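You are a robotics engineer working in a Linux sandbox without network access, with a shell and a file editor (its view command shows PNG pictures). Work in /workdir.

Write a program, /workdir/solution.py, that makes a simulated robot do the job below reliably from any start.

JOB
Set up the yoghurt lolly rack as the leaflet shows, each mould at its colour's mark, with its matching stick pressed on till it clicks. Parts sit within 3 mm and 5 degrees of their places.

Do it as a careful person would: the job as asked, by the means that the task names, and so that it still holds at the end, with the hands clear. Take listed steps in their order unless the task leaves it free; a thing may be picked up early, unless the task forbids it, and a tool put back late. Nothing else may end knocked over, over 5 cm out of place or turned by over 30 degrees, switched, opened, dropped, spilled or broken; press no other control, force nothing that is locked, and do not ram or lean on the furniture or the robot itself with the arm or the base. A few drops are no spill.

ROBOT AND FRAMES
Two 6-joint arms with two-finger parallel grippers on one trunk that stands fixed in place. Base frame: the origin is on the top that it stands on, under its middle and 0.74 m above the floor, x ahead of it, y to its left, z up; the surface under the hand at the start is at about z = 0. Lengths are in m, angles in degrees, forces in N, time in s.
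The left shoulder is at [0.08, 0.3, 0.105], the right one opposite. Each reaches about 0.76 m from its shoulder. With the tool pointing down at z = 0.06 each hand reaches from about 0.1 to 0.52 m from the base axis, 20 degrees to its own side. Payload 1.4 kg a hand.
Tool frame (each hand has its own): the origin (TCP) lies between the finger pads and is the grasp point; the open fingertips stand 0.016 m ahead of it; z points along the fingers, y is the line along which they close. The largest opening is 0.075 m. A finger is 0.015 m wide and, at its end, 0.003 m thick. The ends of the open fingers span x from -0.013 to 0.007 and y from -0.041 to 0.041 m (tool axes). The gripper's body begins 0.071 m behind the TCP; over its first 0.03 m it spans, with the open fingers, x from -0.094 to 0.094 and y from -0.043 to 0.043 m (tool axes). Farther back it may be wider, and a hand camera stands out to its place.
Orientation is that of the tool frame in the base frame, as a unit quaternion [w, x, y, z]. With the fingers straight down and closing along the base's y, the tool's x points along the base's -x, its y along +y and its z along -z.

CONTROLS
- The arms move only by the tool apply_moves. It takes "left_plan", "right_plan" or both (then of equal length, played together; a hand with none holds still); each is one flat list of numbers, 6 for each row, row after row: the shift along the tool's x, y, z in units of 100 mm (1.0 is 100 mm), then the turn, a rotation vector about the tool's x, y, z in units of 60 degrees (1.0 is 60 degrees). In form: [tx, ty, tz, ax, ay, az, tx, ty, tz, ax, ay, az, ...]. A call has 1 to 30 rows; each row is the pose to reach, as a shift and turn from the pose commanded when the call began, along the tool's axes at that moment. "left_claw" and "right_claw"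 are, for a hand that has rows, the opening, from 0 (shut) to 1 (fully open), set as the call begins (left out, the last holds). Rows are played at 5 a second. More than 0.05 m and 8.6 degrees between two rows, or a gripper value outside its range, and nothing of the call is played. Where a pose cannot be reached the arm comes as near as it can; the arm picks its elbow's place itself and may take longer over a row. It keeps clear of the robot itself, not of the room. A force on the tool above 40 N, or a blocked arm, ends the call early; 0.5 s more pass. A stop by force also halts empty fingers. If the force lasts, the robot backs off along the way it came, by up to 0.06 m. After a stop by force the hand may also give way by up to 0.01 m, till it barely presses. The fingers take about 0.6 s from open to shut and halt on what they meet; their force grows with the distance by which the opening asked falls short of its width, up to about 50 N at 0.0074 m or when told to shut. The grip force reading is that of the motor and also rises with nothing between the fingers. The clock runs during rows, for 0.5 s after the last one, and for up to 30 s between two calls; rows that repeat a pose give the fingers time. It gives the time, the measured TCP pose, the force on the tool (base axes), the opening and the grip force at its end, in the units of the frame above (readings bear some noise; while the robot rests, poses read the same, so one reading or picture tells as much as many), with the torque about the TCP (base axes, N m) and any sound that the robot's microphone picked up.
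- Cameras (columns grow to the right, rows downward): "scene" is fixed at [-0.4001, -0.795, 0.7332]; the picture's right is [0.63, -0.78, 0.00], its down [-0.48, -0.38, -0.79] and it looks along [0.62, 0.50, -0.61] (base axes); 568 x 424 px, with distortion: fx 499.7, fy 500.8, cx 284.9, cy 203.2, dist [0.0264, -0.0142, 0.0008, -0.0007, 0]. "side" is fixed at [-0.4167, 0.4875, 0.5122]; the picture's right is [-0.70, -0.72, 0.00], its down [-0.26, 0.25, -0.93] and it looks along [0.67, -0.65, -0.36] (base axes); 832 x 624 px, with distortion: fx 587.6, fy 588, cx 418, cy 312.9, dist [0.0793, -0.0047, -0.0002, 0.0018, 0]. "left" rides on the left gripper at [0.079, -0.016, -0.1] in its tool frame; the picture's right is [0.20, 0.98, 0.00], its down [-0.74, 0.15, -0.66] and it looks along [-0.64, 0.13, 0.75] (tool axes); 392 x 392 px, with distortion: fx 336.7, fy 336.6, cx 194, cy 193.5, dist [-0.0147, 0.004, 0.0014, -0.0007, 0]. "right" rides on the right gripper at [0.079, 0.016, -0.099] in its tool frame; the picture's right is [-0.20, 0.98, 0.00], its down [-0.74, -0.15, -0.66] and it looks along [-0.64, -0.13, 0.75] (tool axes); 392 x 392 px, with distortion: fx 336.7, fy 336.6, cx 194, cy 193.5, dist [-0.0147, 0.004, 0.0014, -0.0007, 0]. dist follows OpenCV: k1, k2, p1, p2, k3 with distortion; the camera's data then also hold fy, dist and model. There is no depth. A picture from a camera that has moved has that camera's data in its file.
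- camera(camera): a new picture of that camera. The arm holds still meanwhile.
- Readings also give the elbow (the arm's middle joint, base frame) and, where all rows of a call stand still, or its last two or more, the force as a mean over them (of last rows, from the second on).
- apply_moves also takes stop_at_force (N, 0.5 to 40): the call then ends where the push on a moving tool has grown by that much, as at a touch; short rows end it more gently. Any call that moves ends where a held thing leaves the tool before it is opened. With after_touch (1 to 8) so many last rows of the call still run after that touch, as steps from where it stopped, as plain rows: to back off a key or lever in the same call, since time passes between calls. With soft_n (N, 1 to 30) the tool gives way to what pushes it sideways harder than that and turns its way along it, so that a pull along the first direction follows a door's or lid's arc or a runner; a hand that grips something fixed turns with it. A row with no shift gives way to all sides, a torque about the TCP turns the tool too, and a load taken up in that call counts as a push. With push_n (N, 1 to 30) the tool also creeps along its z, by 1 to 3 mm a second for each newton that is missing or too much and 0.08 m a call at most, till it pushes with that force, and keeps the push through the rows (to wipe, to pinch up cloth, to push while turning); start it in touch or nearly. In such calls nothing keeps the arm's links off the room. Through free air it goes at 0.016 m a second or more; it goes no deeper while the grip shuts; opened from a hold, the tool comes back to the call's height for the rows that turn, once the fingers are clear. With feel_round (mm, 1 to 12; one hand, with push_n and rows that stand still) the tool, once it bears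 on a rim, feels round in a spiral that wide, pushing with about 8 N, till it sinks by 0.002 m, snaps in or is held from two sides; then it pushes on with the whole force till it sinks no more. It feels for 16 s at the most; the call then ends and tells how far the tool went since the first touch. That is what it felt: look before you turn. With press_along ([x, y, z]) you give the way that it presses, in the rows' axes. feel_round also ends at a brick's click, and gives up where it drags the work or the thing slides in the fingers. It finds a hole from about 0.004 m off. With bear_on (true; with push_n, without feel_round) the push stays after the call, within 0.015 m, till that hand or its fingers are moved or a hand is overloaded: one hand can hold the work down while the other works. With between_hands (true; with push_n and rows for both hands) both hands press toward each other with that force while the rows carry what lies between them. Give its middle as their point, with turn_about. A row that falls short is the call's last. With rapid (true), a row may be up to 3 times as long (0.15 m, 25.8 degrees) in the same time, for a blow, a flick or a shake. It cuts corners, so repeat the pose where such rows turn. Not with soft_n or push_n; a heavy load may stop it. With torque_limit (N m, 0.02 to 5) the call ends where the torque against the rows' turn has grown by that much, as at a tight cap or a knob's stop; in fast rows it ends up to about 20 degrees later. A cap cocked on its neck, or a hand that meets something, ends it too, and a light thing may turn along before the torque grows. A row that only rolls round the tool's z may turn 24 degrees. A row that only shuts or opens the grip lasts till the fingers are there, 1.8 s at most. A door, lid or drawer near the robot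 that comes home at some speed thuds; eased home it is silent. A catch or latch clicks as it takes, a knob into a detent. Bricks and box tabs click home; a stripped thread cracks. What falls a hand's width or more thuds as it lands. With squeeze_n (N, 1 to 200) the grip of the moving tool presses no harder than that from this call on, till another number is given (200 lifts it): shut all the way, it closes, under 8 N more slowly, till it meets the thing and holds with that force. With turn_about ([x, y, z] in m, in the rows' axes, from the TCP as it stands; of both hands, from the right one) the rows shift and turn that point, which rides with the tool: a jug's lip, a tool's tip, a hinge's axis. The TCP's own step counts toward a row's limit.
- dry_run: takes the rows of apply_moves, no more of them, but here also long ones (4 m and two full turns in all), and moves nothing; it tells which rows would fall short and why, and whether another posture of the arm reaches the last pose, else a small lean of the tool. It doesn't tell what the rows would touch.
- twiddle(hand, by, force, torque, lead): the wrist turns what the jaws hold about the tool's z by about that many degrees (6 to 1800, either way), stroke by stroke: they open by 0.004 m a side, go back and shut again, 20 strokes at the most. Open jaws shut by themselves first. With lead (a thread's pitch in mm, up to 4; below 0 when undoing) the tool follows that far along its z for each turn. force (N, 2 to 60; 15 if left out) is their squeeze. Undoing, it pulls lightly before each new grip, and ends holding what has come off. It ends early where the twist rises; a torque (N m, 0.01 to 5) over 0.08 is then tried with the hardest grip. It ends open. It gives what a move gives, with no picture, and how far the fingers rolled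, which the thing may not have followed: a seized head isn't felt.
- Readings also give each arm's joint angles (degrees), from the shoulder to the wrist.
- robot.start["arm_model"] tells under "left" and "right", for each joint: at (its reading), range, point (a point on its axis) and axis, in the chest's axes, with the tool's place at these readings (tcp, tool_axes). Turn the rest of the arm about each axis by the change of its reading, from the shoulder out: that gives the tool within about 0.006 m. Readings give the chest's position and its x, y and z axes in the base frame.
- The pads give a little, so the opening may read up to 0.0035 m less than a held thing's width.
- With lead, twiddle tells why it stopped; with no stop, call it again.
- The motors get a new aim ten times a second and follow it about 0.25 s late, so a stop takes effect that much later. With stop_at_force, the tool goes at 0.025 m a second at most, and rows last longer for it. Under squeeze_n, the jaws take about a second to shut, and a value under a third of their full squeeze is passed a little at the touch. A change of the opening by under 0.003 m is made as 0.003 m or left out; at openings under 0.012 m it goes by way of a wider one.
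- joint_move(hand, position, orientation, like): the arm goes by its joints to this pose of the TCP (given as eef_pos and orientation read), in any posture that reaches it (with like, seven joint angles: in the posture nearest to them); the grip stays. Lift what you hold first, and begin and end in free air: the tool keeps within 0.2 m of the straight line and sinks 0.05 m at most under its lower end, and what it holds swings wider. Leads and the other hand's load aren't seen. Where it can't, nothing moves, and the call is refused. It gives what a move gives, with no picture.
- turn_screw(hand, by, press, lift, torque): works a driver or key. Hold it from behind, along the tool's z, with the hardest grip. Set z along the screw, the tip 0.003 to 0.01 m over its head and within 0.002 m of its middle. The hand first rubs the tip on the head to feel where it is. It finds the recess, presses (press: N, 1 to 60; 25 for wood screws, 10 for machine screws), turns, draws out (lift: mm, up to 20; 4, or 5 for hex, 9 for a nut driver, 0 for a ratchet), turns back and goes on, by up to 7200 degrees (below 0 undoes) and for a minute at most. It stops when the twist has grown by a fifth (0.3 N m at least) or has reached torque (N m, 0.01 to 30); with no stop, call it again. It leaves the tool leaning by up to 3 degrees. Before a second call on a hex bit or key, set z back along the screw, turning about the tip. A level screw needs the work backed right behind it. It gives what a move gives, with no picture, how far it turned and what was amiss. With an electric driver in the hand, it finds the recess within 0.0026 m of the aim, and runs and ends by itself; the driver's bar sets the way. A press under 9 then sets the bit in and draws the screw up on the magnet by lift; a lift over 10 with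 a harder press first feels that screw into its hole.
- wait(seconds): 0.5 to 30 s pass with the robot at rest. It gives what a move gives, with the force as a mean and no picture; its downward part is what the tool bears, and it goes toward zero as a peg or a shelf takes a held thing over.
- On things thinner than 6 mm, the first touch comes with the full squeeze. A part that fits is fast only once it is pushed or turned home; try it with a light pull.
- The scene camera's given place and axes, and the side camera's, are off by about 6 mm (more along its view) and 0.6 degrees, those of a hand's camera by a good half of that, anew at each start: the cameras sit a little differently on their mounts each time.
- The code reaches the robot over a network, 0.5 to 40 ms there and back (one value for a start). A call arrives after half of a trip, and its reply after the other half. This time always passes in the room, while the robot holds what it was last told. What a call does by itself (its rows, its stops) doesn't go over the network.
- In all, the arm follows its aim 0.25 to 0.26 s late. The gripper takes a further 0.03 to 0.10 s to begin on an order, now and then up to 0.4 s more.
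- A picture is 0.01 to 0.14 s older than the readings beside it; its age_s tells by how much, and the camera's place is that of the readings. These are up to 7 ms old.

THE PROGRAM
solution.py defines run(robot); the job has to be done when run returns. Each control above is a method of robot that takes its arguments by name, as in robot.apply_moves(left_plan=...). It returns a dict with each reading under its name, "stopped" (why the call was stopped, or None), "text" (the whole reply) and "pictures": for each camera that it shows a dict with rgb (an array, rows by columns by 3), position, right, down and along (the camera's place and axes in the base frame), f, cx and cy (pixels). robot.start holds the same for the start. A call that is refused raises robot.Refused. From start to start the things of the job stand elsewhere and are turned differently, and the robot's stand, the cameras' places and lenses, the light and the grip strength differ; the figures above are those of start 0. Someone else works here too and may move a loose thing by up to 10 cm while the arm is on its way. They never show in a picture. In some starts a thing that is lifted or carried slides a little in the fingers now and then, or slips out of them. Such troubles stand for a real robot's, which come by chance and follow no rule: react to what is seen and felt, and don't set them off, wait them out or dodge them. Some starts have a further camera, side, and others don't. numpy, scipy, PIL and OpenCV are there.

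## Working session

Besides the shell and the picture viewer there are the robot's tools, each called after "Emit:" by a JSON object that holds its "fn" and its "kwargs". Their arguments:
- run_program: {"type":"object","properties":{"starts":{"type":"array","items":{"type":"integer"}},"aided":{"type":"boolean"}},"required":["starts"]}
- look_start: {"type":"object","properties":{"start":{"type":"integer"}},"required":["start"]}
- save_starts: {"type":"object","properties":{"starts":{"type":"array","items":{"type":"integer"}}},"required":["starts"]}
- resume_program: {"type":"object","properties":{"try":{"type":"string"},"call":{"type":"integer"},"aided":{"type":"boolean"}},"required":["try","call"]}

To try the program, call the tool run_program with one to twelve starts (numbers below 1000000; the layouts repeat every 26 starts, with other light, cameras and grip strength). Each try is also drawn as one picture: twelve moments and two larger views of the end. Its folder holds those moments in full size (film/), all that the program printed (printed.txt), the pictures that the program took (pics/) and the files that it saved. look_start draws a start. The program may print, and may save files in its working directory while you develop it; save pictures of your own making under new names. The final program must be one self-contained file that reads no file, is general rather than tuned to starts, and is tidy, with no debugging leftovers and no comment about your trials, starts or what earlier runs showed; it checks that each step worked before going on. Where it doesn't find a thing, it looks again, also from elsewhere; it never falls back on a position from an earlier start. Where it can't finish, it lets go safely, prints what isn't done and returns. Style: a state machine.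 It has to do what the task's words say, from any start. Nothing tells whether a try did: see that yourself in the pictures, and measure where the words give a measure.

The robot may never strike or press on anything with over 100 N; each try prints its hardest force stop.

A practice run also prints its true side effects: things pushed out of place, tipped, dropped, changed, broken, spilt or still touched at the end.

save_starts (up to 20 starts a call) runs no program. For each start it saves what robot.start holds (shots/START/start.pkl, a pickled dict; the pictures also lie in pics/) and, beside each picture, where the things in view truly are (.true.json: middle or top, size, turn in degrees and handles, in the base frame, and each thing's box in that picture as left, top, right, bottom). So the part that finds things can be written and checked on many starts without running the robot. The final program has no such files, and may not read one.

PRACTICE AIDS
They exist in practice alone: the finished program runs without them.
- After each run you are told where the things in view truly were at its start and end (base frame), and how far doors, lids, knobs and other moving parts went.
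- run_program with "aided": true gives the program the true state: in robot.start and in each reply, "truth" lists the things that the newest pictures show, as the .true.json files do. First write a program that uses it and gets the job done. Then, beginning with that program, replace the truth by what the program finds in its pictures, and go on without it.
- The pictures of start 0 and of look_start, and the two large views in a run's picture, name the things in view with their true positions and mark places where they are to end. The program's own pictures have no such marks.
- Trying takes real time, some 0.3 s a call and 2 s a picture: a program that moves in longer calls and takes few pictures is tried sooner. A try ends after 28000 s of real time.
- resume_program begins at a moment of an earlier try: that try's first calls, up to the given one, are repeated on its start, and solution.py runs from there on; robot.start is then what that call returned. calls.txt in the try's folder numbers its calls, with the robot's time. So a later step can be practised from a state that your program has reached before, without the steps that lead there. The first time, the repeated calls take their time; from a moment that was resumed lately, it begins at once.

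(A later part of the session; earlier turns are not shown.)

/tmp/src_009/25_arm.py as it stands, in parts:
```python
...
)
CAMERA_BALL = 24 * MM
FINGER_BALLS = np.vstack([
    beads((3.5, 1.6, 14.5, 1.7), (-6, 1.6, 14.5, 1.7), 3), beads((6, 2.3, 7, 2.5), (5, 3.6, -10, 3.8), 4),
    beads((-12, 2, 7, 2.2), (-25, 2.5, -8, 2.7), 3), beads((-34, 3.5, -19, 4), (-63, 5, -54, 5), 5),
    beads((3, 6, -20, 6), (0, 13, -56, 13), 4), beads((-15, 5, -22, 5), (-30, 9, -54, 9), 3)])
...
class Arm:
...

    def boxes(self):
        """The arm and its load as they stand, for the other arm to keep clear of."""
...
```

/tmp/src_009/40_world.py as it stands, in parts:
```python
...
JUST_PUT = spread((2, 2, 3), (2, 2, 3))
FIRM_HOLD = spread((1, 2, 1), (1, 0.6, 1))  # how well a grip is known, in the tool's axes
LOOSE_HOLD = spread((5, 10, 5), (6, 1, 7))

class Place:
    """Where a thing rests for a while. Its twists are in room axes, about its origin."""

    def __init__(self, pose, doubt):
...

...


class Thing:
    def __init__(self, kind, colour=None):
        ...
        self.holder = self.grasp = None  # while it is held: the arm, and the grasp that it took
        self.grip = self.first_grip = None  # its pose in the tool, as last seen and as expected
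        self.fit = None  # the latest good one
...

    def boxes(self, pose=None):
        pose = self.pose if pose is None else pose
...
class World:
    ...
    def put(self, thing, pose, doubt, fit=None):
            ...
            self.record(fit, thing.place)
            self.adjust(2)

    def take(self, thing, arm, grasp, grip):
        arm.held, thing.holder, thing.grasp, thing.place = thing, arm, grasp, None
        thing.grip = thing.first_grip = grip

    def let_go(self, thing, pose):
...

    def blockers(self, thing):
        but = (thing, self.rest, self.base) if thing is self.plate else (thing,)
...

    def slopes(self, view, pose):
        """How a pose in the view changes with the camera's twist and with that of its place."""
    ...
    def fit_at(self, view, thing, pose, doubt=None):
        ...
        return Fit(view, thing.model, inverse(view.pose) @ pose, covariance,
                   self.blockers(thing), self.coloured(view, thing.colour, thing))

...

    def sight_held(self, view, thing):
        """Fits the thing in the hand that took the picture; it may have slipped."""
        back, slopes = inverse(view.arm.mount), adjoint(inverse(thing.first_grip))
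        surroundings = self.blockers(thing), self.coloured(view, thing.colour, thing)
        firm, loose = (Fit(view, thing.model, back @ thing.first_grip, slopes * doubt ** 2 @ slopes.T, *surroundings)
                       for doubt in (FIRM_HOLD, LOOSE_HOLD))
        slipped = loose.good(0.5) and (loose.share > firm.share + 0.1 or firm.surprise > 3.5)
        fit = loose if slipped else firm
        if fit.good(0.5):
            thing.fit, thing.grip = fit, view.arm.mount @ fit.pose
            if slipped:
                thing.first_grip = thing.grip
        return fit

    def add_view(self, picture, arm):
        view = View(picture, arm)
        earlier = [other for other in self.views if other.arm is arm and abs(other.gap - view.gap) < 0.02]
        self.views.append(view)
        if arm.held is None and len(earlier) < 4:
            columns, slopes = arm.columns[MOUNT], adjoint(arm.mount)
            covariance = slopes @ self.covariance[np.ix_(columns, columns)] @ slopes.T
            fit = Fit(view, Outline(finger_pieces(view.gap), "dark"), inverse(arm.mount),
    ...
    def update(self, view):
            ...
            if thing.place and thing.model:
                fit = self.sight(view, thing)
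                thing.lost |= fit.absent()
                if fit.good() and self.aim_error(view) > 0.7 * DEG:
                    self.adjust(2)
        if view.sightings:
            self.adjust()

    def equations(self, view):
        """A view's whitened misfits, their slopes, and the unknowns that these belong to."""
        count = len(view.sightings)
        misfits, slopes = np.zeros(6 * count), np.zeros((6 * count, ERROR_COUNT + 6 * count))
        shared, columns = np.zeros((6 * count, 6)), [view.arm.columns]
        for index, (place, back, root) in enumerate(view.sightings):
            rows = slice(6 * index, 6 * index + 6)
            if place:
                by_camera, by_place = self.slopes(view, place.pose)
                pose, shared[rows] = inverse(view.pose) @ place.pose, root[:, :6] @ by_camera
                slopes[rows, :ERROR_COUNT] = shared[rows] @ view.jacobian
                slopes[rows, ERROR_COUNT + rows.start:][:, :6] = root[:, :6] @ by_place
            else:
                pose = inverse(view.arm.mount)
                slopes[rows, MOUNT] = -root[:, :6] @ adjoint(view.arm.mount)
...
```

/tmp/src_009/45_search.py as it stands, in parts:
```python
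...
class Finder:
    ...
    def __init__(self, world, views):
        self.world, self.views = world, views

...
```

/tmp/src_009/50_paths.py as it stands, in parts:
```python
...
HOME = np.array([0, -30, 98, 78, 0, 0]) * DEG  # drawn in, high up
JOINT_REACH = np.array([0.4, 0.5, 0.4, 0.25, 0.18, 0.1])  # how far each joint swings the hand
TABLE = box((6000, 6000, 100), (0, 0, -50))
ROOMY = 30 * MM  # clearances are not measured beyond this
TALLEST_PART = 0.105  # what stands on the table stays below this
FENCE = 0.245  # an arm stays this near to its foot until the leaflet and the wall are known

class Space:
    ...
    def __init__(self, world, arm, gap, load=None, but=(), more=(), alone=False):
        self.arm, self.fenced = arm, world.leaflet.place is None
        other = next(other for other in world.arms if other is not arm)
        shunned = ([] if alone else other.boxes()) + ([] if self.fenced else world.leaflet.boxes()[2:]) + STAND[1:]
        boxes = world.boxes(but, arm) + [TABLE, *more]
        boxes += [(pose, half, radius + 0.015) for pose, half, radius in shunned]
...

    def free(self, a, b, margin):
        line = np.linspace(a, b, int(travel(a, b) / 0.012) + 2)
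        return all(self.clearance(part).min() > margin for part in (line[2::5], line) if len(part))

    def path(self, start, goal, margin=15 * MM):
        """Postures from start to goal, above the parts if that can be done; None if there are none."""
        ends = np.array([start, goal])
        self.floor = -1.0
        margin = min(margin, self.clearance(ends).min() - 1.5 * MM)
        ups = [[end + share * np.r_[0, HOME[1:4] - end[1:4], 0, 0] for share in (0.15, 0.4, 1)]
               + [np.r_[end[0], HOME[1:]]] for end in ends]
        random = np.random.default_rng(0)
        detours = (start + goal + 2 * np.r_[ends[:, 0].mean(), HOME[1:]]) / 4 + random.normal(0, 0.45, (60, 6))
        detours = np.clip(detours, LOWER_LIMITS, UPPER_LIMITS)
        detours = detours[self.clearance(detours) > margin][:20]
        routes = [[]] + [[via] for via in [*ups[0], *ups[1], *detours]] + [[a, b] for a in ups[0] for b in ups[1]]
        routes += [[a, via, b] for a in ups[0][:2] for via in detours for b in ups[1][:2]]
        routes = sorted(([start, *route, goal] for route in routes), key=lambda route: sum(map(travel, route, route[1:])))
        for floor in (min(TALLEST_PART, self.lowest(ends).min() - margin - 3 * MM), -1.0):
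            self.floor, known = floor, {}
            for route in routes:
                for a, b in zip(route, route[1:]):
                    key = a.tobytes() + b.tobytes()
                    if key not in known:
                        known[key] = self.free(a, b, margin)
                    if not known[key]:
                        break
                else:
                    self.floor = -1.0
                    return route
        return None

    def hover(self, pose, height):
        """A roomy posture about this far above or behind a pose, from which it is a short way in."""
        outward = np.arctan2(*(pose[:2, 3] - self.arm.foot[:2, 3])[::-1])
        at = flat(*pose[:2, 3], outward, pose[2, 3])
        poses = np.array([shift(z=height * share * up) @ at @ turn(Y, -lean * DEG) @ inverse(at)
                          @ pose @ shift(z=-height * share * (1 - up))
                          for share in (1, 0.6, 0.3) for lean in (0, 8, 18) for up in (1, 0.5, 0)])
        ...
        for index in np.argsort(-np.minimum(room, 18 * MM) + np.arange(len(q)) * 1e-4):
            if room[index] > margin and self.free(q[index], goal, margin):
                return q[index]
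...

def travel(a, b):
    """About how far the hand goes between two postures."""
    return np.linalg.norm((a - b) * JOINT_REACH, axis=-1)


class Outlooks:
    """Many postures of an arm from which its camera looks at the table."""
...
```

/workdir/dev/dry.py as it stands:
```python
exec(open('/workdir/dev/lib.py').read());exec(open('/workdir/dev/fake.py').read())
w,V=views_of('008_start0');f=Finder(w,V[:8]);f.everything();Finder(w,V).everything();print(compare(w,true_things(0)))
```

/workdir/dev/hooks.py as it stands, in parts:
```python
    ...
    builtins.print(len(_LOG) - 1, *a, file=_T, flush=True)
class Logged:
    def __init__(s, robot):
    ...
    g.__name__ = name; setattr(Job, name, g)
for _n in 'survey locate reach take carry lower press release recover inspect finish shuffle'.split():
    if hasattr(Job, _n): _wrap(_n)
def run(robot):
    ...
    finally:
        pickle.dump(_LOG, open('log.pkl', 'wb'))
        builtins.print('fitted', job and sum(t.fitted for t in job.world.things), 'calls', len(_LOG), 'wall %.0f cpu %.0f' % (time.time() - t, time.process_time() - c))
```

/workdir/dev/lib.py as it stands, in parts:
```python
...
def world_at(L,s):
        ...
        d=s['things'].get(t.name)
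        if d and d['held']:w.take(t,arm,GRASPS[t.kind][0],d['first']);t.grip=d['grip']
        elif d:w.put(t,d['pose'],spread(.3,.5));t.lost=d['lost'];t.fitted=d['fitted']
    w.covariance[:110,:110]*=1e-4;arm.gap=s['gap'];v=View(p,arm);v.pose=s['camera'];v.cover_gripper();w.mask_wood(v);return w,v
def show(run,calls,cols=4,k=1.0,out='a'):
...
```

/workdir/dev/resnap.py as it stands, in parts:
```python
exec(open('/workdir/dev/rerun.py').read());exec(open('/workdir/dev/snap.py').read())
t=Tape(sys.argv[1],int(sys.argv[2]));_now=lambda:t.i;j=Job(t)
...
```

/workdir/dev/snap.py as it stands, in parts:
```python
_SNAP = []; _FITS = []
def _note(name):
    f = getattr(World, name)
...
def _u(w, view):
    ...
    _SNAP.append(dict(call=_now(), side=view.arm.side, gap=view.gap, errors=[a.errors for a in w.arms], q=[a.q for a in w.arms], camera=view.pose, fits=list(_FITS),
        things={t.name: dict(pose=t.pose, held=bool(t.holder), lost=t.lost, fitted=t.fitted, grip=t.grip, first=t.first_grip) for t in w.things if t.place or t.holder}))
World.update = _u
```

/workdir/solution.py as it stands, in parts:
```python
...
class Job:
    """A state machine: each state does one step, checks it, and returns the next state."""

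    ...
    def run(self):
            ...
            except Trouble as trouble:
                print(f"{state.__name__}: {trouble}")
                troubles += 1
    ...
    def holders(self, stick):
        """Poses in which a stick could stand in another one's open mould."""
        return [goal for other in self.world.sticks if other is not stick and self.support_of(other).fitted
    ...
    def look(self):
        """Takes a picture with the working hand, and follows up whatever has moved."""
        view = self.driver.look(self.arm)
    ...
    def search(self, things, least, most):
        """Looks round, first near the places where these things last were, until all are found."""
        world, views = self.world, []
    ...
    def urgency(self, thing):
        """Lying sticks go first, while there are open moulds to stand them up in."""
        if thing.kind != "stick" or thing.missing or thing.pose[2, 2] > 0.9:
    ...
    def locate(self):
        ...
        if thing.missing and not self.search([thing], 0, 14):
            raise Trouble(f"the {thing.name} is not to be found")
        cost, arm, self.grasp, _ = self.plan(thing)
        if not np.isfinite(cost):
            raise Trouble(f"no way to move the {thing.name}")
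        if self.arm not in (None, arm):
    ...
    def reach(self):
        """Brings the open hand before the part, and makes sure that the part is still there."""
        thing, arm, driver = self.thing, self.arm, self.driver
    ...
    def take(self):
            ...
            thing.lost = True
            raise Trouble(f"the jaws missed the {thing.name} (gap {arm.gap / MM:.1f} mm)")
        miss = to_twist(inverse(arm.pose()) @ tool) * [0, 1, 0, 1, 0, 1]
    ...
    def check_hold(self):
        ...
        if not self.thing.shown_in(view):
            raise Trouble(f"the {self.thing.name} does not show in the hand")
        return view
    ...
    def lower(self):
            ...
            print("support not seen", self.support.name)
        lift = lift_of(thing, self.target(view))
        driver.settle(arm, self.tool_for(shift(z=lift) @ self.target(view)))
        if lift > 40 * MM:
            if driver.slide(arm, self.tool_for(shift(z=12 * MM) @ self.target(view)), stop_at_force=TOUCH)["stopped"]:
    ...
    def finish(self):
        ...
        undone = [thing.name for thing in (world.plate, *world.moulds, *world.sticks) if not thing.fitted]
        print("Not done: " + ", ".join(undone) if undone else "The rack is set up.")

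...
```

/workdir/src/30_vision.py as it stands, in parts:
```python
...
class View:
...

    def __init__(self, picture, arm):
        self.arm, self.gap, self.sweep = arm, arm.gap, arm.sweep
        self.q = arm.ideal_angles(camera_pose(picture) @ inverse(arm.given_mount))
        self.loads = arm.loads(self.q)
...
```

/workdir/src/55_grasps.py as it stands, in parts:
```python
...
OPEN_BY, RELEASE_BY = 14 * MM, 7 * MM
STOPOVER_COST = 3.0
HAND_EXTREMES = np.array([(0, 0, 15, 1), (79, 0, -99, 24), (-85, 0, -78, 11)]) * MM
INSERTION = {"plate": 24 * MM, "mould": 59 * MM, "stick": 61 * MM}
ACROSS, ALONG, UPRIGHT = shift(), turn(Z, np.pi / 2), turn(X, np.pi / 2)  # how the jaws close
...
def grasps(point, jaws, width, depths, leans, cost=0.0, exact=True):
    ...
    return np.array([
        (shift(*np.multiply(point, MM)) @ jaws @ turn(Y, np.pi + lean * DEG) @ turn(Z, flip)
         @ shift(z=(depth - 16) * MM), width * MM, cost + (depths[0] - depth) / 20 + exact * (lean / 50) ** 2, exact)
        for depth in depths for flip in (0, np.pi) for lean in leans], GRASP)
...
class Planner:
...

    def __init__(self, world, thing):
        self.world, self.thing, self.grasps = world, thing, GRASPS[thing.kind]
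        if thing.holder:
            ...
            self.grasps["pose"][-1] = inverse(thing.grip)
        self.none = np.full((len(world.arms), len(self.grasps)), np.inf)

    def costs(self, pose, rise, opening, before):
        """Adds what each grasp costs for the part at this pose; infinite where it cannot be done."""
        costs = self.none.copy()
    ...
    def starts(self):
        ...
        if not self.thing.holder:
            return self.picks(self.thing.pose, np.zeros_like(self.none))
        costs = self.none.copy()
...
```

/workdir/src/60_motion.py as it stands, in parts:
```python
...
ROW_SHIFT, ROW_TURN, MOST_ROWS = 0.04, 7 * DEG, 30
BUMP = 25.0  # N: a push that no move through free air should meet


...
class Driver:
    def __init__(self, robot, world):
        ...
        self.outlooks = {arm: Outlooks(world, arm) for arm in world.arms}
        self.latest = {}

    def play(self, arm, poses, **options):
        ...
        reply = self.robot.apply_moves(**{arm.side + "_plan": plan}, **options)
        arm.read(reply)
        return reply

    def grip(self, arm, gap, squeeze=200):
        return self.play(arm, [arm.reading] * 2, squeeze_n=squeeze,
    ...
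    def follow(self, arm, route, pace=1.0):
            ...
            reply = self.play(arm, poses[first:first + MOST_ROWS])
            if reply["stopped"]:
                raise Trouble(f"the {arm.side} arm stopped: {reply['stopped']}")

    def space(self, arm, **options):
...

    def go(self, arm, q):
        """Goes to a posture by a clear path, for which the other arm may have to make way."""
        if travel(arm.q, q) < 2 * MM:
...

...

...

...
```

```bash
cd /workdir && cat > dev/ed.py <<'E'
def sub(f,a,b,n=1):
    f='/workdir/'+f;s=open(f).read();assert s.count(a)>=1,(f,a);open(f,'w').write(s.replace(a,b) if n==0 else s.replace(a,b,n))
def cut(f,a,z,b):
    "replaces from a up to (not including) z"
    f='/workdir/'+f;s=open(f).read();i=s.index(a);j=s.index(z,i+len(a)) if z else len(s);open(f,'w').write(s[:i]+b+s[j:])
E
python - <<'E'
exec(open('/workdir/dev/ed.py').read())
f='src/25_arm.py'
sub(f,'CAMERA_BALL = 24 * MM\n','''CAMERA_BALL = 24 * MM
COARSE_BALLS = (*LINK_BALLS[:3], (6, np.array([(-44, 0, -90, 75), (79, 0, -99, 40), (-10, 0, -25, 65)]) * MM))
COARSE_RADII = np.concatenate([balls[:, 3] for _, balls in COARSE_BALLS])
''')
cut(f,'    def boxes(self):',None,'''    def centres(self, q):
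        """Where the coarse balls are in these postures."""
        frames = self.frames(q)
        return np.concatenate([apply(frames[link], balls[:, :3]) for link, balls in COARSE_BALLS], -2)

    def boxes(self):
        """The arm and its load as they stand."""
        balls = [(shift(*centre), np.zeros(3), radius)
                 for centre, radius in zip(self.centres(self.q), COARSE_RADII)]
        return balls + (self.held.boxes() if self.held else [])

    def distances(self, postures, other, route):
        """For each of its postures, how near the other arm comes along a route."""
        apart = self.centres(postures)[:, :, None, None] - other.centres(route)
        return (np.linalg.norm(apart, axis=-1) - COARSE_RADII[:, None, None] - COARSE_RADII).min((1, 2, 3))
''')
f='src/40_world.py'
cut(f,'FIRM_HOLD =','\n\nclass Place','''PUSHED = spread((4, 4, 6), (6, 6, 4))
# How well a grip is known, in the tool's axes: once seen, just taken, and after a slip.
HOLDS = (spread(0.15, 0.15), spread((0.8, 1.5, 0.8), (0.8, 0.5, 0.8)), spread((5, 10, 5), (6, 1, 7)))
PICTURES_KEPT = 18
''')
sub(f,"self.grip = self.first_grip = None  # its pose in the tool, as last seen and as expected","self.grip = None  # its pose in the tool's axes")
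sub(f,"        thing.grip = thing.first_grip = grip\n","        thing.grip, thing.fit, thing.fitted = grip, None, False\n")
sub(f,'''            self.adjust(2)

    def take(''','''            self.adjust(2)

    def other(self, arm):
        return self.arms[arm is self.arms[0]]

    def take(''')
cut(f,'    def blockers(self, thing):','    def slopes(','''    def blockers(self, view, thing):
        but = (thing, self.rest, self.base) if thing is self.plate else (thing,)
        held = view.arm.held.boxes() if view.arm.held not in (None, thing) else []
        return Boxes(self.boxes(but) + held + view.other_arm)

''')
sub(f,'self.blockers(thing), self.coloured','self.blockers(view, thing), self.coloured',0)
cut(f,'    def sight_held(','    def add_view(','''    def sight_held(self, view, thing):
        """Fits the thing in the hand that took the picture, supposing no more slip than it takes."""
        guess, slopes = inverse(view.arm.mount) @ thing.grip, adjoint(inverse(thing.grip))
        surroundings = self.blockers(view, thing), self.coloured(view, thing.colour, thing)
        fits = [Fit(view, thing.model, guess, slopes * doubt ** 2 @ slopes.T, *surroundings)
                for doubt in HOLDS[thing.fit is None:]]
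        least = max(0.5, max(fit.share for fit in fits) - 0.12)
        fit = next((fit for fit in fits if fit.good(least)), fits[-1])
        thing.lost = all(fit.absent() for fit in fits)
        if fit.good(least):
            thing.fit, thing.grip = fit, view.arm.mount @ fit.pose
        return fit

''')
sub(f,'''        view = View(picture, arm)
''','''        view = View(picture, arm, self.other(arm).boxes())
''')
sub(f,'''        self.views.append(view)
''','''        self.views.append(view)
        for old in self.views[:-PICTURES_KEPT]:
            old.forget_picture()
''')
sub(f,'''                fit = self.sight(view, thing)
                thing.lost |= fit.absent()
                if fit.good() and self.aim_error(view) > 0.7 * DEG:
                    self.adjust(2)
        if view.sightings:
            self.adjust()
''','''                fit = self.sight(view, thing)
                if fit.good() and self.aim_error(view) > 0.7 * DEG:
                    self.adjust(2)
                elif not fit.good(0.7) and not self.follow(view, thing, fit):
                    thing.lost |= fit.absent()
        if view.sightings:
            self.adjust()

    def follow(self, view, thing, fit):
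        """Moves a thing to where a close view shows it far better than at its place."""
        if fit.count < 50 or fit.pose[2, 3] > 0.35 or thing is self.leaflet or self.aim_error(view) > 0.4 * DEG:
            return False
        on_the_level = thing.place.doubt is LEVEL or not thing.colour
        doubt = LEVEL if on_the_level else PUSHED
        wider = self.fit_at(view, thing, thing.pose, np.minimum(doubt, PUSHED))
        better = wider.good(max(0.75, fit.share + 0.25 if fit.surprise < 5 else 0)) and wider.count >= 50
        if better:
            view.sightings = [sighting for sighting in view.sightings if sighting[0] is not thing.place]
            self.put(thing, thing.pose, doubt, wider)
        return better
''')
f='src/30_vision.py'
sub(f,'''    def __init__(self, picture, arm):
        self.arm, self.gap, self.sweep = arm, arm.gap, arm.sweep
''','''    def __init__(self, picture, arm, other_arm):
        self.arm, self.gap, self.sweep, self.other_arm = arm, arm.gap, arm.sweep, other_arm
''')
f='src/45_search.py'
sub(f,"self.world, self.views = world, views","self.world, self.views = world, views[-PICTURES_KEPT:]")
f='src/50_paths.py'
sub(f,"        other = next(other for other in world.arms if other is not arm)\n        shunned = ([] if alone else other.boxes()) + ([] if self.fenced else world.leaflet.boxes()[2:]) + STAND[1:]\n",
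"        shunned = STAND[1:] + ([] if self.fenced else world.leaflet.boxes()[2:])\n        shunned += [] if alone else world.other(arm).boxes()\n")
cut(f,'    def free(self','    def hover(','''    def free(self, a, b, margin):
        """Whether the straight way between two postures keeps a margin, which is a function of them."""
        line = postures_along([a, b], 0.012)
        return all((self.clearance(part) > margin(part)).all() for part in (line[2::5], line) if len(part))

    def routes(self, start, goal):
        """Likely ways from start to goal, the shortest first."""
        ups = [[end + share * np.r_[0, HOME[1:4] - end[1:4], 0, 0] for share in (0.15, 0.4, 1)]
               + [np.r_[end[0], HOME[1:]]] for end in (start, goal)]
        middle = (start + goal + np.r_[start[0] + goal[0], 2 * HOME[1:]]) / 4
        detours = np.clip(np.random.default_rng(0).normal(middle, 0.45, (80, 6)), LOWER_LIMITS, UPPER_LIMITS)
        detours = detours[self.clearance(detours) > MARGIN][:20]
        vias = [[]] + [[via] for via in [*ups[0], *ups[1], *detours]] + [[a, b] for a in ups[0] for b in ups[1]]
        vias += [[a, via, b] for a in ups[0][:2] for via in detours for b in ups[1][:2]]
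        return sorted(([start, *via, goal] for via in vias), key=lambda route: sum(map(travel, route, route[1:])))

    def path(self, start, goal):
        """Postures from start to goal, above the parts if that can be done; None if there are none."""
        ends = np.array([start, goal])
        room, routes = self.clearance(ends) - 1.5 * MM, self.routes(start, goal)
        floor = min(TALLEST_PART, self.lowest(ends).min() - MARGIN - 3 * MM)
        found = None
        for self.floor, widening in ((floor, 0.15), (-1.0, 0.15), (-1.0, 0.02)):
            known = {}

            def margin(q):
                return np.minimum(MARGIN, (room + widening * travel(q[:, None], ends)).min(1))

            def passable(a, b):
                key = a.tobytes() + b.tobytes()
                if key not in known:
                    known[key] = self.free(a, b, margin)
                return known[key]

            found = found or next((route for route in routes if all(map(passable, route, route[1:]))), None)
        return found

''')
sub(f,"if room[index] > margin and self.free(q[index], goal, margin):","if room[index] > margin and self.free(q[index], goal, lambda _: margin):")
sub(f,"ROOMY = 30 * MM  # clearances are not measured beyond this\n","ROOMY = 30 * MM  # clearances are not measured beyond this\nMARGIN = 15 * MM  # what a path keeps from all things, except near its ends\n")
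sub(f,'''class Outlooks:''','''def postures_along(route, step):
    return np.vstack([np.linspace(a, b, int(travel(a, b) / step) + 2) for a, b in zip(route, route[1:])])


class Outlooks:''')
sub(f,"JOINT_REACH =","""PARKED = np.array([(swing, *shape, 0, 0) for swing in range(-125, 126, 25)
                   for shape in ((-30, 98, 78), (-55, 110, 70), (-15, 45, 70))]) * DEG
JOINT_REACH =""")
f='src/55_grasps.py'
sub(f,'''jaws @ turn(Y, np.pi + lean * DEG) @ turn(Z, flip)
         @ shift(z=(depth - 16) * MM), width * MM, cost + (depths[0] - depth) / 20 + exact * (lean / 50) ** 2, exact)''',
'''jaws @ turn(Z, flip) @ turn(Y, np.pi + lean * DEG)
         @ shift(z=(depth - 16) * MM), width * MM,
         cost + (depths[0] - depth) / 20 + exact * ((lean - BEST_LEAN) / 50) ** 2, exact)''')
sub(f,"STOPOVER_COST = 3.0\n","STOPOVER_COST = 3.0\nBEST_LEAN = 10  # degrees; a positive lean brings the camera over the part\n")
f='src/60_motion.py'
sub(f,"BUMP = 25.0  # N: a push that no move through free air should meet\n","ARMS_APART = 0.08\n")
sub(f,"        self.latest = {}\n","        self.latest = {}  # each arm's newest view\n        self.clicked = False  # a push fit has been heard to snap\n")
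sub(f,'''        arm.read(reply)
        return reply
''','''        arm.read(reply)
        self.clicked |= any(sound in str(reply.get("heard")) for sound in ("snap", "click"))
        return reply
''')
sub(f,'''            if reply["stopped"]:
                raise Trouble(f"the {arm.side} arm stopped: {reply['stopped']}")
''','''            if reply["stopped"] or "leant on" in reply["text"]:
                raise Trouble(f"the {arm.side} arm was stopped: {reply['stopped'] or 'it met something'}")
''')
cut(f,'    def go(self','    def rise(','''    def go(self, arm, q):
        """Goes to a posture by a clear path, for which the other arm may have to make way."""
        if travel(arm.q, q) < 2 * MM:
            return
        route = self.space(arm, alone=True).path(arm.q, q)
        if route and not self.make_way(self.world.other(arm), postures_along(route, 0.05)):
            space = self.space(arm)
            route = space.path(arm.q, q) if space.clearance(q[None])[0] > 0 else None
        if not route:
            raise Trouble(f"no way for the {arm.side} arm")
        self.follow(arm, route, 0.7 if arm.held else 1.0)

    def make_way(self, arm, route):
        """Takes an arm out of the other's route; returns whether it is then well clear."""
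        other, space = self.world.other(arm), self.space(arm)
        postures = np.vstack([arm.q, PARKED[space.clearance(PARKED) > MARGIN]])
        apart = arm.distances(postures, other, route)
        for index in np.argsort(0.02 * travel(postures, arm.q) - np.minimum(apart, ARMS_APART))[:5]:
            if index == 0:
                break
            way = space.path(arm.q, postures[index])
            if way:
                self.follow(arm, way)
                return apart[index] > ARMS_APART / 2
        return apart[0] > ARMS_APART / 2

    def park(self, arm):
        """Draws an arm in and turns it a little away from the other."""
        postures = PARKED[self.space(arm).clearance(PARKED) > MARGIN]
        aim = np.r_[np.sign(arm.foot[1, 3]) * 25 * DEG, HOME[1:]]
        self.go(arm, postures[travel(postures, aim).argmin()] if len(postures) else HOME)

''')
E
cat > src/70_job.py <<'E'


# --------------------------------------------------------------------------
# The job.
# --------------------------------------------------------------------------

SQUEEZE = {"plate": 30, "mould": 20, "stick": 200}  # N
TOUCH, PUSHES = 10.0, (14, 22, 30)  # N
LAST_STRETCH = {"plate": 24 * MM, "mould": 12 * MM, "stick": 12 * MM}  # above the seat
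SEATED = 3.5 * MM  # a part that stays higher than this stands on an edge
MOST_TRIES, MOST_TROUBLES = 8, 30

# Where to feel for a seat, in turn. A mould is tilted about the slot that it has passed.
SLOT = shift(z=40 * MM)
AROUND = [(0, 0), (0, 1), (0, -1), (1, 0), (-1, 0)]
NUDGES = {
    "plate": [shift(2 * MM * x) @ turn(Z, 0.6 * DEG * y) for x, y in AROUND],
    "mould": [SLOT @ turn(X, 2.2 * DEG * y) @ turn(Y, 3 * DEG * x) @ inverse(SLOT) for x, y in AROUND],
    "stick": [shift(2.5 * MM * x, 2.5 * MM * y) for x, y in AROUND],
}


class Job:
    """A state machine: each state does one step, checks it, and returns the next state."""

    def __init__(self, robot):
        self.robot, self.world = robot, World(robot.start)
        self.driver = Driver(robot, self.world)
        self.steps = ([self.world.plate], self.world.moulds, self.world.sticks)  # the leaflet's order
        self.parts = [thing for step in self.steps for thing in step]
        self.tries = dict.fromkeys(self.parts, 0)
        self.thing = self.arm = self.grasp = None  # the part in work, and how it is taken
        self.origin = None  # where it was taken from
        self.support = self.seat = None  # on what it goes next (None: the room), and where on that
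        self.nudges, self.setbacks = [], 0

    def run(self):
        state, troubles = self.survey, 0
        while state:
            try:
                state = state()
            except (Trouble, self.robot.Refused) as trouble:
                print(f"{state.__name__}: {trouble}")
                troubles += 1
                if troubles > MOST_TROUBLES:
                    self.tries = dict.fromkeys(self.parts, MOST_TRIES)
                state = self.recover if troubles < MOST_TROUBLES + 6 else self.report

    # What belongs where.

    def support_of(self, thing):
        world = self.world
        if thing.kind == "stick":
            return world.moulds[COLOURS.index(thing.colour)]
        return world.plate if thing.kind == "mould" else world.base

    def goals(self, thing):
        support = self.support_of(thing).pose
        if thing.kind == "plate":
            goal = support @ shift(z=PLATE_ON_POSTS)
            return [goal if goal[:3, X] @ self.world.leaflet.pose[:3, X] > 0 else goal @ HALF_TURN]
        goal = support @ (shift(z=MOULD_HEIGHT) if thing.kind == "stick"
                          else shift(SLOTS[thing.colour], 0, POCKET_FLOOR - PLATE_ON_POSTS))
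        return [goal, goal @ HALF_TURN]

    def in_place(self, thing, distance=3 * MM):
        if thing.missing or thing.holder:
            return False
        limits = distance, (1 if thing.kind == "plate" else 5) * DEG
        return any(np.all(np.less(difference(goal, thing.pose), limits)) for goal in self.goals(thing))

    def holders(self, stick):
        """Poses in which a stick could stand in another one's open mould."""
        return [goal for other in self.world.sticks if other is not stick and self.support_of(other).fitted
                for goal in self.goals(other) if self.vacant(goal)]

    def vacant(self, seat):
        return all(np.linalg.norm(stick.pose[:3, 3] - seat[:3, 3]) > 0.02
                   for stick in self.world.sticks if stick.place)

    def plan(self, thing):
        holders = self.holders(thing) if thing.kind == "stick" else ()
        return Planner(self.world, thing, self.tries[thing]).plan(self.goals(thing), holders)

    def urgency(self, thing):
        """Lying sticks go first, while there are open moulds to stand them up in."""
        if thing.kind != "stick" or thing.missing or thing.pose[2, 2] > 0.9:
            return self.tries[thing], 0
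        planner = Planner(self.world, thing)
        aslant = (planner.grasps["pose"][:, 2, 2] > -0.7) & (planner.grasps["width"] > 15 * MM)
        return self.tries[thing], -min(planner.placings(goal)[:, aslant].min() for goal in self.goals(thing))

    # Looking.

    def look(self):
        """Takes a picture with the working hand, and follows up whatever has moved."""
        if self.arm.held and self.arm.gap < max(self.grasp["width"] - 8 * MM, 1.5 * MM):
            raise Trouble(f"the {self.thing.name} has slipped out of the hand")
        view = self.driver.look(self.arm)
        if self.arm.held and self.thing.lost:
            raise Trouble(f"the {self.thing.name} does not show in the hand")
        finder = Finder(self.world, [view])
        for colour in COLOURS:
            finder.small(colour)
        return view

    def examine(self, things, arms):
        """Looks at these things from where they show best; returns those that did not show."""
        points = np.array([apply(thing.pose, (x, 0, z)) for thing in things for x, z in LANDMARKS[thing.kind]])
        view, _ = self.driver.look_at(arms, points, np.ones(len(points)), but=things)
        return [thing for thing in things if not thing.shown_in(view)]

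    def search(self, things, least, most):
        """Looks round, first near the places where these things last were, until all are found."""
        world, views = self.world, []
        spots = grid(shift(), (-0.15, 0.85), (-0.95, 0.95), 0.05)
        points = np.c_[spots, np.full(len(spots), 0.03)][world.within_reach(spots, 0.75)]
        needs = np.ones(len(points))
        for thing in things:
            if thing.place:
                needs += 200 * np.exp(-np.sum((points - thing.pose[:3, 3]) ** 2, 1) / 0.09 ** 2)
        for count in range(most):
            arms = [world.arms[count % 2]] if count < least else [arm for arm in world.arms if not arm.held]
            view, shown = self.driver.look_at(arms, points, needs * world.on_table(points))
            needs *= 1 - 0.85 * shown
            views.append(view)
            if count >= least / 2:
                Finder(world, views).everything()
            if count + 1 >= least and not any(thing.missing for thing in things):
                return True
        return False

    def find(self, thing):
        if thing.missing and not self.search([thing], 0, 12):
            raise Trouble(f"the {thing.name} is not to be found")

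    def target(self, view):
        """Where the part goes next, as this view shows it."""
        return self.support.seen_in(view) @ self.seat if self.support else self.seat

    def tool_for(self, pose, above=0.0):
        return shift(z=above) @ pose @ inverse(self.thing.grip)

    def height(self):
        """Takes a picture, and tells how far the held part's higher end is above its seat."""
        offset = inverse(self.target(self.look())) @ self.thing.pose
        print(self.thing.name, "down", (to_twist(offset) / spread(1, 1)).round(1))  # DEV
        return max(apply(offset, (x, 0, 0))[Z] for x, _ in LANDMARKS[self.thing.kind])

    # States.

    def survey(self):
        world = self.world
        for arm in world.arms:
            self.driver.look(arm)
        for arm in world.arms:
            self.driver.follow(arm, [arm.q, HOME])
        self.search(world.things, 10, 36)
        return self.choose

    def choose(self):
        """Picks the next part."""
        world = self.world
        if not all(thing.place for thing in (world.plate, world.base, world.leaflet)):
            return self.finish
        for step in self.steps:
            waiting = [thing for thing in step if not thing.fitted and self.tries[thing] < MOST_TRIES
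                       and (thing is world.plate or self.support_of(thing).fitted)]
            if waiting:
                self.thing = self.thing if self.thing in waiting else min(waiting, key=self.urgency)
                self.tries[self.thing] += 1
                return self.locate
        return self.inspect

    def locate(self):
        """Makes sure that the part's place is known, and picks an arm and a grasp."""
        thing = self.thing
        self.find(thing)
        if thing.kind != "stick" and self.in_place(thing):
            thing.fitted = True
            return self.choose
        cost, arm, self.grasp, _ = self.plan(thing)
        if not np.isfinite(cost):
            raise Trouble(f"no way to move the {thing.name}")
        if self.arm not in (None, arm):
            self.driver.park(self.arm)
        self.arm = arm
        return self.reach

    def reach(self):
        """Brings the open hand before the part, and makes sure that the part is still there."""
        thing, arm, driver = self.thing, self.arm, self.driver
        pose, before = thing.pose, self.grasp["pose"] @ shift(z=-APPROACH)

        def still_there():
            self.look()
            return not thing.lost and np.all(np.less(difference(pose, thing.pose), (12 * MM, 10 * DEG)))

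        driver.grip(arm, self.grasp["width"] + OPEN_BY)
        driver.go(arm, driver.space(arm, alone=True).hover(pose @ before, 0.07))
        if still_there():
            driver.go(arm, arm.angles(thing.pose @ before, 3)[0])
            if still_there():
                return self.take
            driver.rise(arm)
        return self.choose

    def take(self):
        thing, arm, driver = self.thing, self.arm, self.driver
        self.origin, self.setbacks = thing.seen_in(driver.latest[arm]), 0
        loosely_on = thing.kind == "stick" and self.in_place(thing, 5 * MM)
        tool = self.origin @ self.grasp["pose"]
        driver.settle(arm, tool @ shift(z=-APPROACH / 2), 1.2 * MM)
        driver.slide(arm, tool, stop_at_force=TOUCH)
        if difference(arm.pose(), tool)[0] > 6 * MM:
            raise Trouble(f"the hand met something on its way to the {thing.name}")
        driver.grip(arm, 0, SQUEEZE[thing.kind])
        if not -5 * MM < arm.gap - self.grasp["width"] < 4 * MM:
            thing.lost = True
            raise Trouble(f"the jaws missed the {thing.name}")
        miss = to_twist(inverse(arm.pose()) @ tool)
        print(thing.name, "taken", (miss / spread(1, 1)).round(1), "gap", round(arm.gap / MM, 1), self.grasp["width"], self.grasp["pose"][:3, 2].round(2), thing.shown_in(driver.latest[arm]))  # DEV
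        self.world.take(thing, arm, self.grasp, from_twist(miss * [0, 1, 0, 1, 0, 1]) @ inverse(self.grasp["pose"]))
        driver.clicked = False
        if loosely_on:
            self.aim_at(min(self.goals(thing), key=lambda goal: difference(goal, self.origin)[1]))
            return self.press
        if driver.slide(arm, shift(z=lift_of(thing, self.origin)) @ arm.pose())["stopped"]:
            raise Trouble(f"the {thing.name} did not come up")
        driver.rise(arm)
        return self.carry

    def aim_at(self, target):
        thing = self.thing
        moulds = [mould for mould in self.world.moulds if mould.fitted]
        supports = moulds if thing.kind == "stick" else [self.support_of(thing)]
        self.support = min(supports, key=lambda support: np.linalg.norm(support.pose[:2, 3] - target[:2, 3]))
        if lift_of(thing, target) < INSERTION[thing.kind] or target is self.origin:
            self.support = None
        self.seat = inverse(self.support.pose) @ target if self.support else target
        self.nudges = list(NUDGES[thing.kind])

    def carry(self):
        """Brings the part over the place where it is to go next; after setbacks, back to its origin."""
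        thing, arm, driver, base = self.thing, self.arm, self.driver, self.world.base
        grip = thing.grip  # DEV
        view = self.look()
        print("first look", (to_twist(thing.grip @ inverse(grip)) / spread(1, 1)).round(1), thing.fit and (thing.fit.count, round(thing.fit.share, 2)))  # DEV
        self.find(self.support_of(thing))
        cost, _, _, target = self.plan(thing)
        self.aim_at(target if np.isfinite(cost) and self.setbacks < 3 else self.origin)
        lift = lift_of(thing, target)
        if self.support is base:  # the plate hides the base from straight above
            driver.go(arm, driver.space(arm, alone=True).aside(self.tool_for(target, lift + 0.03)))
            if not base.shown_in(self.look()) and self.examine([base], self.world.arms):
                base.lost = True
                raise Trouble("the base is not at its place")
        driver.go(arm, driver.space(arm, alone=True).hover(self.tool_for(self.target(view), lift), 0.05))
        view = self.look()
        if self.support and self.support.lost:
            raise Trouble(f"the {self.support.name} is not at its place")
        driver.go(arm, arm.angles(self.tool_for(self.target(view), lift), 3)[0])
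        return self.align

    def align(self):
        """Lines the part up, and lowers it to just above its seat."""
        target = self.target(self.look())
        lift, last = lift_of(self.thing, target), LAST_STRETCH[self.thing.kind]
        self.driver.settle(self.arm, self.tool_for(target, lift))
        if lift > last:
            self.driver.slide(self.arm, self.tool_for(target, last), stop_at_force=TOUCH)
            if (self.thing.pose - target)[2, 3] > last + 15 * MM:
                raise Trouble(f"the {self.thing.name} did not go in")
        return self.lower

    def lower(self):
        """Sets the part down; if it stands on an edge, tries a little to the side."""
        thing, arm, driver = self.thing, self.arm, self.driver
        final = self.support is self.support_of(thing)
        target = self.target(self.look()) @ self.nudges.pop(0)
        driver.settle(arm, self.tool_for(target, LAST_STRETCH[thing.kind]), 0.5 * MM)
        depth = 5 * MM if thing.kind == "stick" and not final and target[2, 2] > 0.9 else -1 * MM
        driver.slide(arm, self.tool_for(target, depth), 4 * MM, stop_at_force=TOUCH)
        if not final:
            return self.release
        if thing.kind == "stick":
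            return self.press
        return self.release if self.height() < SEATED else self.ease

    def press(self):
        """Pushes the stick down, harder and harder, till it clicks."""
        arm, driver = self.arm, self.driver
        start = arm.pose()  # DEV
        for force in PUSHES:
            if not driver.clicked:
                driver.play(arm, [arm.reading] * 6, push_n=force, press_along=(-arm.pose()[Z, :3]).tolist())
                print("press", force, ((arm.pose() - start)[:3, 3] / MM).round(1), arm.force, driver.clicked)  # DEV
        self.thing.fitted = driver.clicked or self.height() < SEATED / 2
        return self.release if self.thing.fitted else self.ease

    def ease(self):
        """Lifts a part off the edge that it stands on, for another try."""
        if not self.nudges:
            return self.release
        self.driver.slide(self.arm, shift(z=7 * MM) @ self.arm.pose())
        return self.lower

    def release(self):
        """Lets go, draws back, and looks where the part has come to rest."""
        thing, arm, driver, world = self.thing, self.arm, self.driver, self.world
        pose = self.support.pose @ self.seat if self.support else self.seat
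        driver.grip(arm, self.grasp["width"] + RELEASE_BY)
        world.let_go(thing, pose)
        driver.slide(arm, arm.pose() @ shift(z=-APPROACH))
        self.look()
        driver.rise(arm)
        self.look()
        if not thing.fit and self.examine([thing], [arm]):
            thing.lost = True
        if thing.kind != "stick":
            thing.fitted = self.in_place(thing)
        print(thing.name, "rests", (to_twist(inverse(pose) @ thing.pose) / spread(1, 1)).round(1), thing.fitted, thing.lost)  # DEV
        return self.choose

    def recover(self):
        """Gets the hand clear. A part that it still holds is carried anew or, at last, set down."""
        thing, arm, driver = self.thing, self.arm, self.driver
        if not arm:
            return self.choose
        self.setbacks += 1
        if arm.held and arm.gap > max(self.grasp["width"] - 8 * MM, 1.5 * MM):
            if self.setbacks < 5:
                driver.slide(arm, shift(z=np.clip(FREE_HEIGHT[thing.kind] - thing.pose[2, 3], 0, 0.07)) @ arm.pose())
                driver.rise(arm)
                return self.carry
            driver.slide(arm, shift(z=-thing.pose[2, 3]) @ arm.pose(), stop_at_force=TOUCH)
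        driver.grip(arm, self.grasp["width"] + OPEN_BY)
        if arm.held:
            self.world.let_go(thing, thing.pose)
            thing.lost = True
        if driver.space(arm).lowest(arm.q[None])[0] < 0.14:
            driver.slide(arm, arm.pose() @ shift(z=-APPROACH / 2))
        driver.rise(arm)
        self.thing = None
        return self.choose

    def inspect(self):
        """Looks the rack over; what is not as it should be is done again."""
        unseen = fitted = [thing for thing in self.parts if thing.fitted]
        for _ in range(3):
            unseen = unseen and self.examine(unseen, self.world.arms)
        wrong = [thing for thing in fitted if not self.in_place(thing)]
        print("inspect", [t.name for t in unseen], [t.name for t in wrong], [round(min(difference(g, t.pose)[0] for g in self.goals(t)) / MM, 1) for t in fitted])  # DEV
        for thing in wrong:
            thing.fitted = False
        return self.choose if wrong else self.finish

    def finish(self):
        for arm in self.world.arms:
            self.driver.park(arm)
        return self.report

    def report(self):
        undone = [thing.name for thing in self.parts if not thing.fitted]
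        print("Not done: " + ", ".join(undone) if undone else "The rack is set up.")


def run(robot):
    Job(robot).run()
E
python - <<'E'
exec(open('/workdir/dev/ed.py').read())
sub('src/70_job.py','MOST_TRIES, MOST_TROUBLES = 8, 30\n','''FREE_HEIGHT = {"plate": 0.075, "mould": 0.066, "stick": 0.153}  # above this, a part is out of the rack
LANDMARKS = {"plate": [(-0.17, 0.008), (0, 0.008), (0.17, 0.008)], "mould": [(0, MOULD_HEIGHT)],
             "base": [(-0.13, 0.014), (0, 0.014), (0.13, 0.014)], "stick": [(0, 0.02)]}  # x, z
MOST_TRIES, MOST_TROUBLES = 8, 30
''')
sub('src/40_world.py','''    def boxes(self, pose=None):''','''    def seen_in(self, view):
        """Its pose as this view shows it, or else as all views do."""
        return self.fit.room_pose() if self.shown_in(view) else self.pose

    def boxes(self, pose=None):''')
sub('src/50_paths.py','''

def travel(a, b):''','''
    def aside(self, pose):
        """The roomiest posture a hand's width to the side of a pose."""
        poses = np.array([shift(z=up) @ pose @ shift(y=side) for up in (0, 0.04) for side in (0.08, -0.08)] + [pose])
        q, possible = self.arm.angles(poses)
        return q[np.where(possible, np.minimum(self.clearance(q), MARGIN), -1).argmax()]


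def travel(a, b):''')
f='src/55_grasps.py'
sub(f,'''    def __init__(self, world, thing):
''','''    def __init__(self, world, thing, tries=1):
''')
sub(f,'''        self.none = np.full((len(world.arms), len(self.grasps)), np.inf)
''','''        self.none = np.full((len(world.arms), len(self.grasps)), np.inf)
        # After failures, other grasps get their chance.
        self.whims = np.random.default_rng(tries).random(self.none.shape) * max(tries - 2, 0)
''')
sub(f,"return self.picks(self.thing.pose, np.zeros_like(self.none))","return self.picks(self.thing.pose, self.whims)")
sub('dev/hooks.py',"'survey locate reach take carry lower press release recover inspect finish shuffle'","'survey locate reach take carry align lower ease press release recover inspect finish shuffle'")
sub('dev/hooks.py',"        pickle.dump(_LOG, open('log.pkl', 'wb'))\n","        pickle.dump(_LOG, open('log.pkl', 'wb')); pickle.dump(_SNAP, open('snap.pkl', 'wb'))\n")
sub('dev/hooks.py',"class Logged:","_now = lambda: len(_LOG) - 1\nclass Logged:")
sub('dev/snap.py',", first=t.first_grip","")
sub('dev/snap.py',"def _note(name):","_follow = World.follow\ndef _f(w, view, thing, fit):\n    old = thing.pose; r = _follow(w, view, thing, fit)\n    if r: print('followed', thing.name, (to_twist(inverse(old) @ thing.pose) / spread(1, 1)).round(1), round(fit.share, 2), round(thing.fit.share, 2))\n    return r\nWorld.follow = _f\n_accept = Finder.accept\ndef _a(s, guesses):\n    old = {t: t.place for t in s.world.things}; r = _accept(s, guesses)\n    for t in s.world.things:\n        if t.place is not old[t]: print('found', t.name, t.pose[:3, 3].round(3), 'up %.2f' % t.pose[2, 2], old[t] and 'moved %.0f' % (1000 * difference(t.pose, old[t].pose)[0]))\n    return r\nFinder.accept = _a\ndef _note(name):")
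sub('dev/lib.py',"w.take(t,arm,GRASPS[t.kind][0],d['first']);t.grip=d['grip']","w.take(t,arm,GRASPS[t.kind][0],d['grip'])")
sub('dev/lib.py',"v=View(p,arm);","v=View(p,arm,w.other(arm).boxes());")
E
cat > b.sh <<'E'
cd /workdir && python build.py dev/snap.py dev/hooks.py && python -c "
import ast;ast.parse(open('/workdir/solution.py').read())" && (python -m pyflakes solution.py 2>/dev/null | head)
E
sed -i '1s/^/\n\n/' dev/snap.py; sh b.sh; cat dev/fake.py dev/dry.py
```

```text
class Dummy:
    "ideal robot that returns the start pictures: for trying the planning offline"
    def __init__(s,start):
        s.start=start;s.r=dict(start);s.arms={n:Arm(n,start) for n in('left','right')};s.pose={n:a.reading for n,a in s.arms.items()};s.n=0
    def apply_moves(s,**k):
        for n in s.pose:
            if n+'_plan' in k:
                R=np.reshape(k[n+'_plan'],(-1,6));assert len(R)<=30;P=[s.pose[n]]+[s.pose[n]@from_twist(np.r_[r[3:]*60*DEG,r[:3]/10]) for r in R];s.n+=len(R)
                for a,b in zip(P,P[1:]):d=difference(a,b);assert d[0]<.05 and d[1]<8.6*DEG,d
                s.pose[n]=P[-1];tw=to_twist(P[-1])[:3];an=np.linalg.norm(tw);s.r[n+'_orientation']=[np.cos(an/2),*(tw/an*np.sin(an/2))];s.r[n+'_eef_pos']=P[-1][:3,3]
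        return s.r
    def camera(s,camera):
        C=s.pose[camera]@s.arms[camera].given_mount;return {'pictures':{camera:{**s.start['pictures'][camera],'position':C[:3,3],'right':C[:3,0],'down':C[:3,1],'along':C[:3,2]}}}
exec(open('/workdir/dev/lib.py').read());exec(open('/workdir/dev/fake.py').read())
w,V=views_of('008_start0');f=Finder(w,V[:8]);f.everything();Finder(w,V).everything();print(compare(w,true_things(0)))
```

```bash
cd /workdir && python - <<'E'
exec(open('/workdir/dev/ed.py').read())
sub('src/70_job.py',"""        lift = lift_of(thing, target)
        if self.support is base:  # the plate hides the base from straight above
            driver.go(arm, driver.space(arm, alone=True).aside(self.tool_for(target, lift + 0.03)))""","""        lift = lift_of(thing, self.target(view))
        if self.support is base:  # the plate hides the base from straight above
            driver.go(arm, driver.space(arm, alone=True).aside(self.tool_for(self.target(view), lift + 0.03)))""")
E
sh b.sh; timeout 300 python dev/feas.py 1 1 2 4 5 2>&1 | tail
```

```text
1 10s mR4> s_R5> s_R2 s_R4> s_R1 s_R4> s_L0 sR0 sR0
2 4s s_R3 s_R4> s_R1 s_R2 sR0 sR0
4 3s s_R1 s_R2 sR4^ sL1 sR1 FAIL(stick [ 0.14 -0.25  0.02] up0.3 starts 0)
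5 2s s_R5^ sR0 s_R2 sR0 sR0 sR0
```

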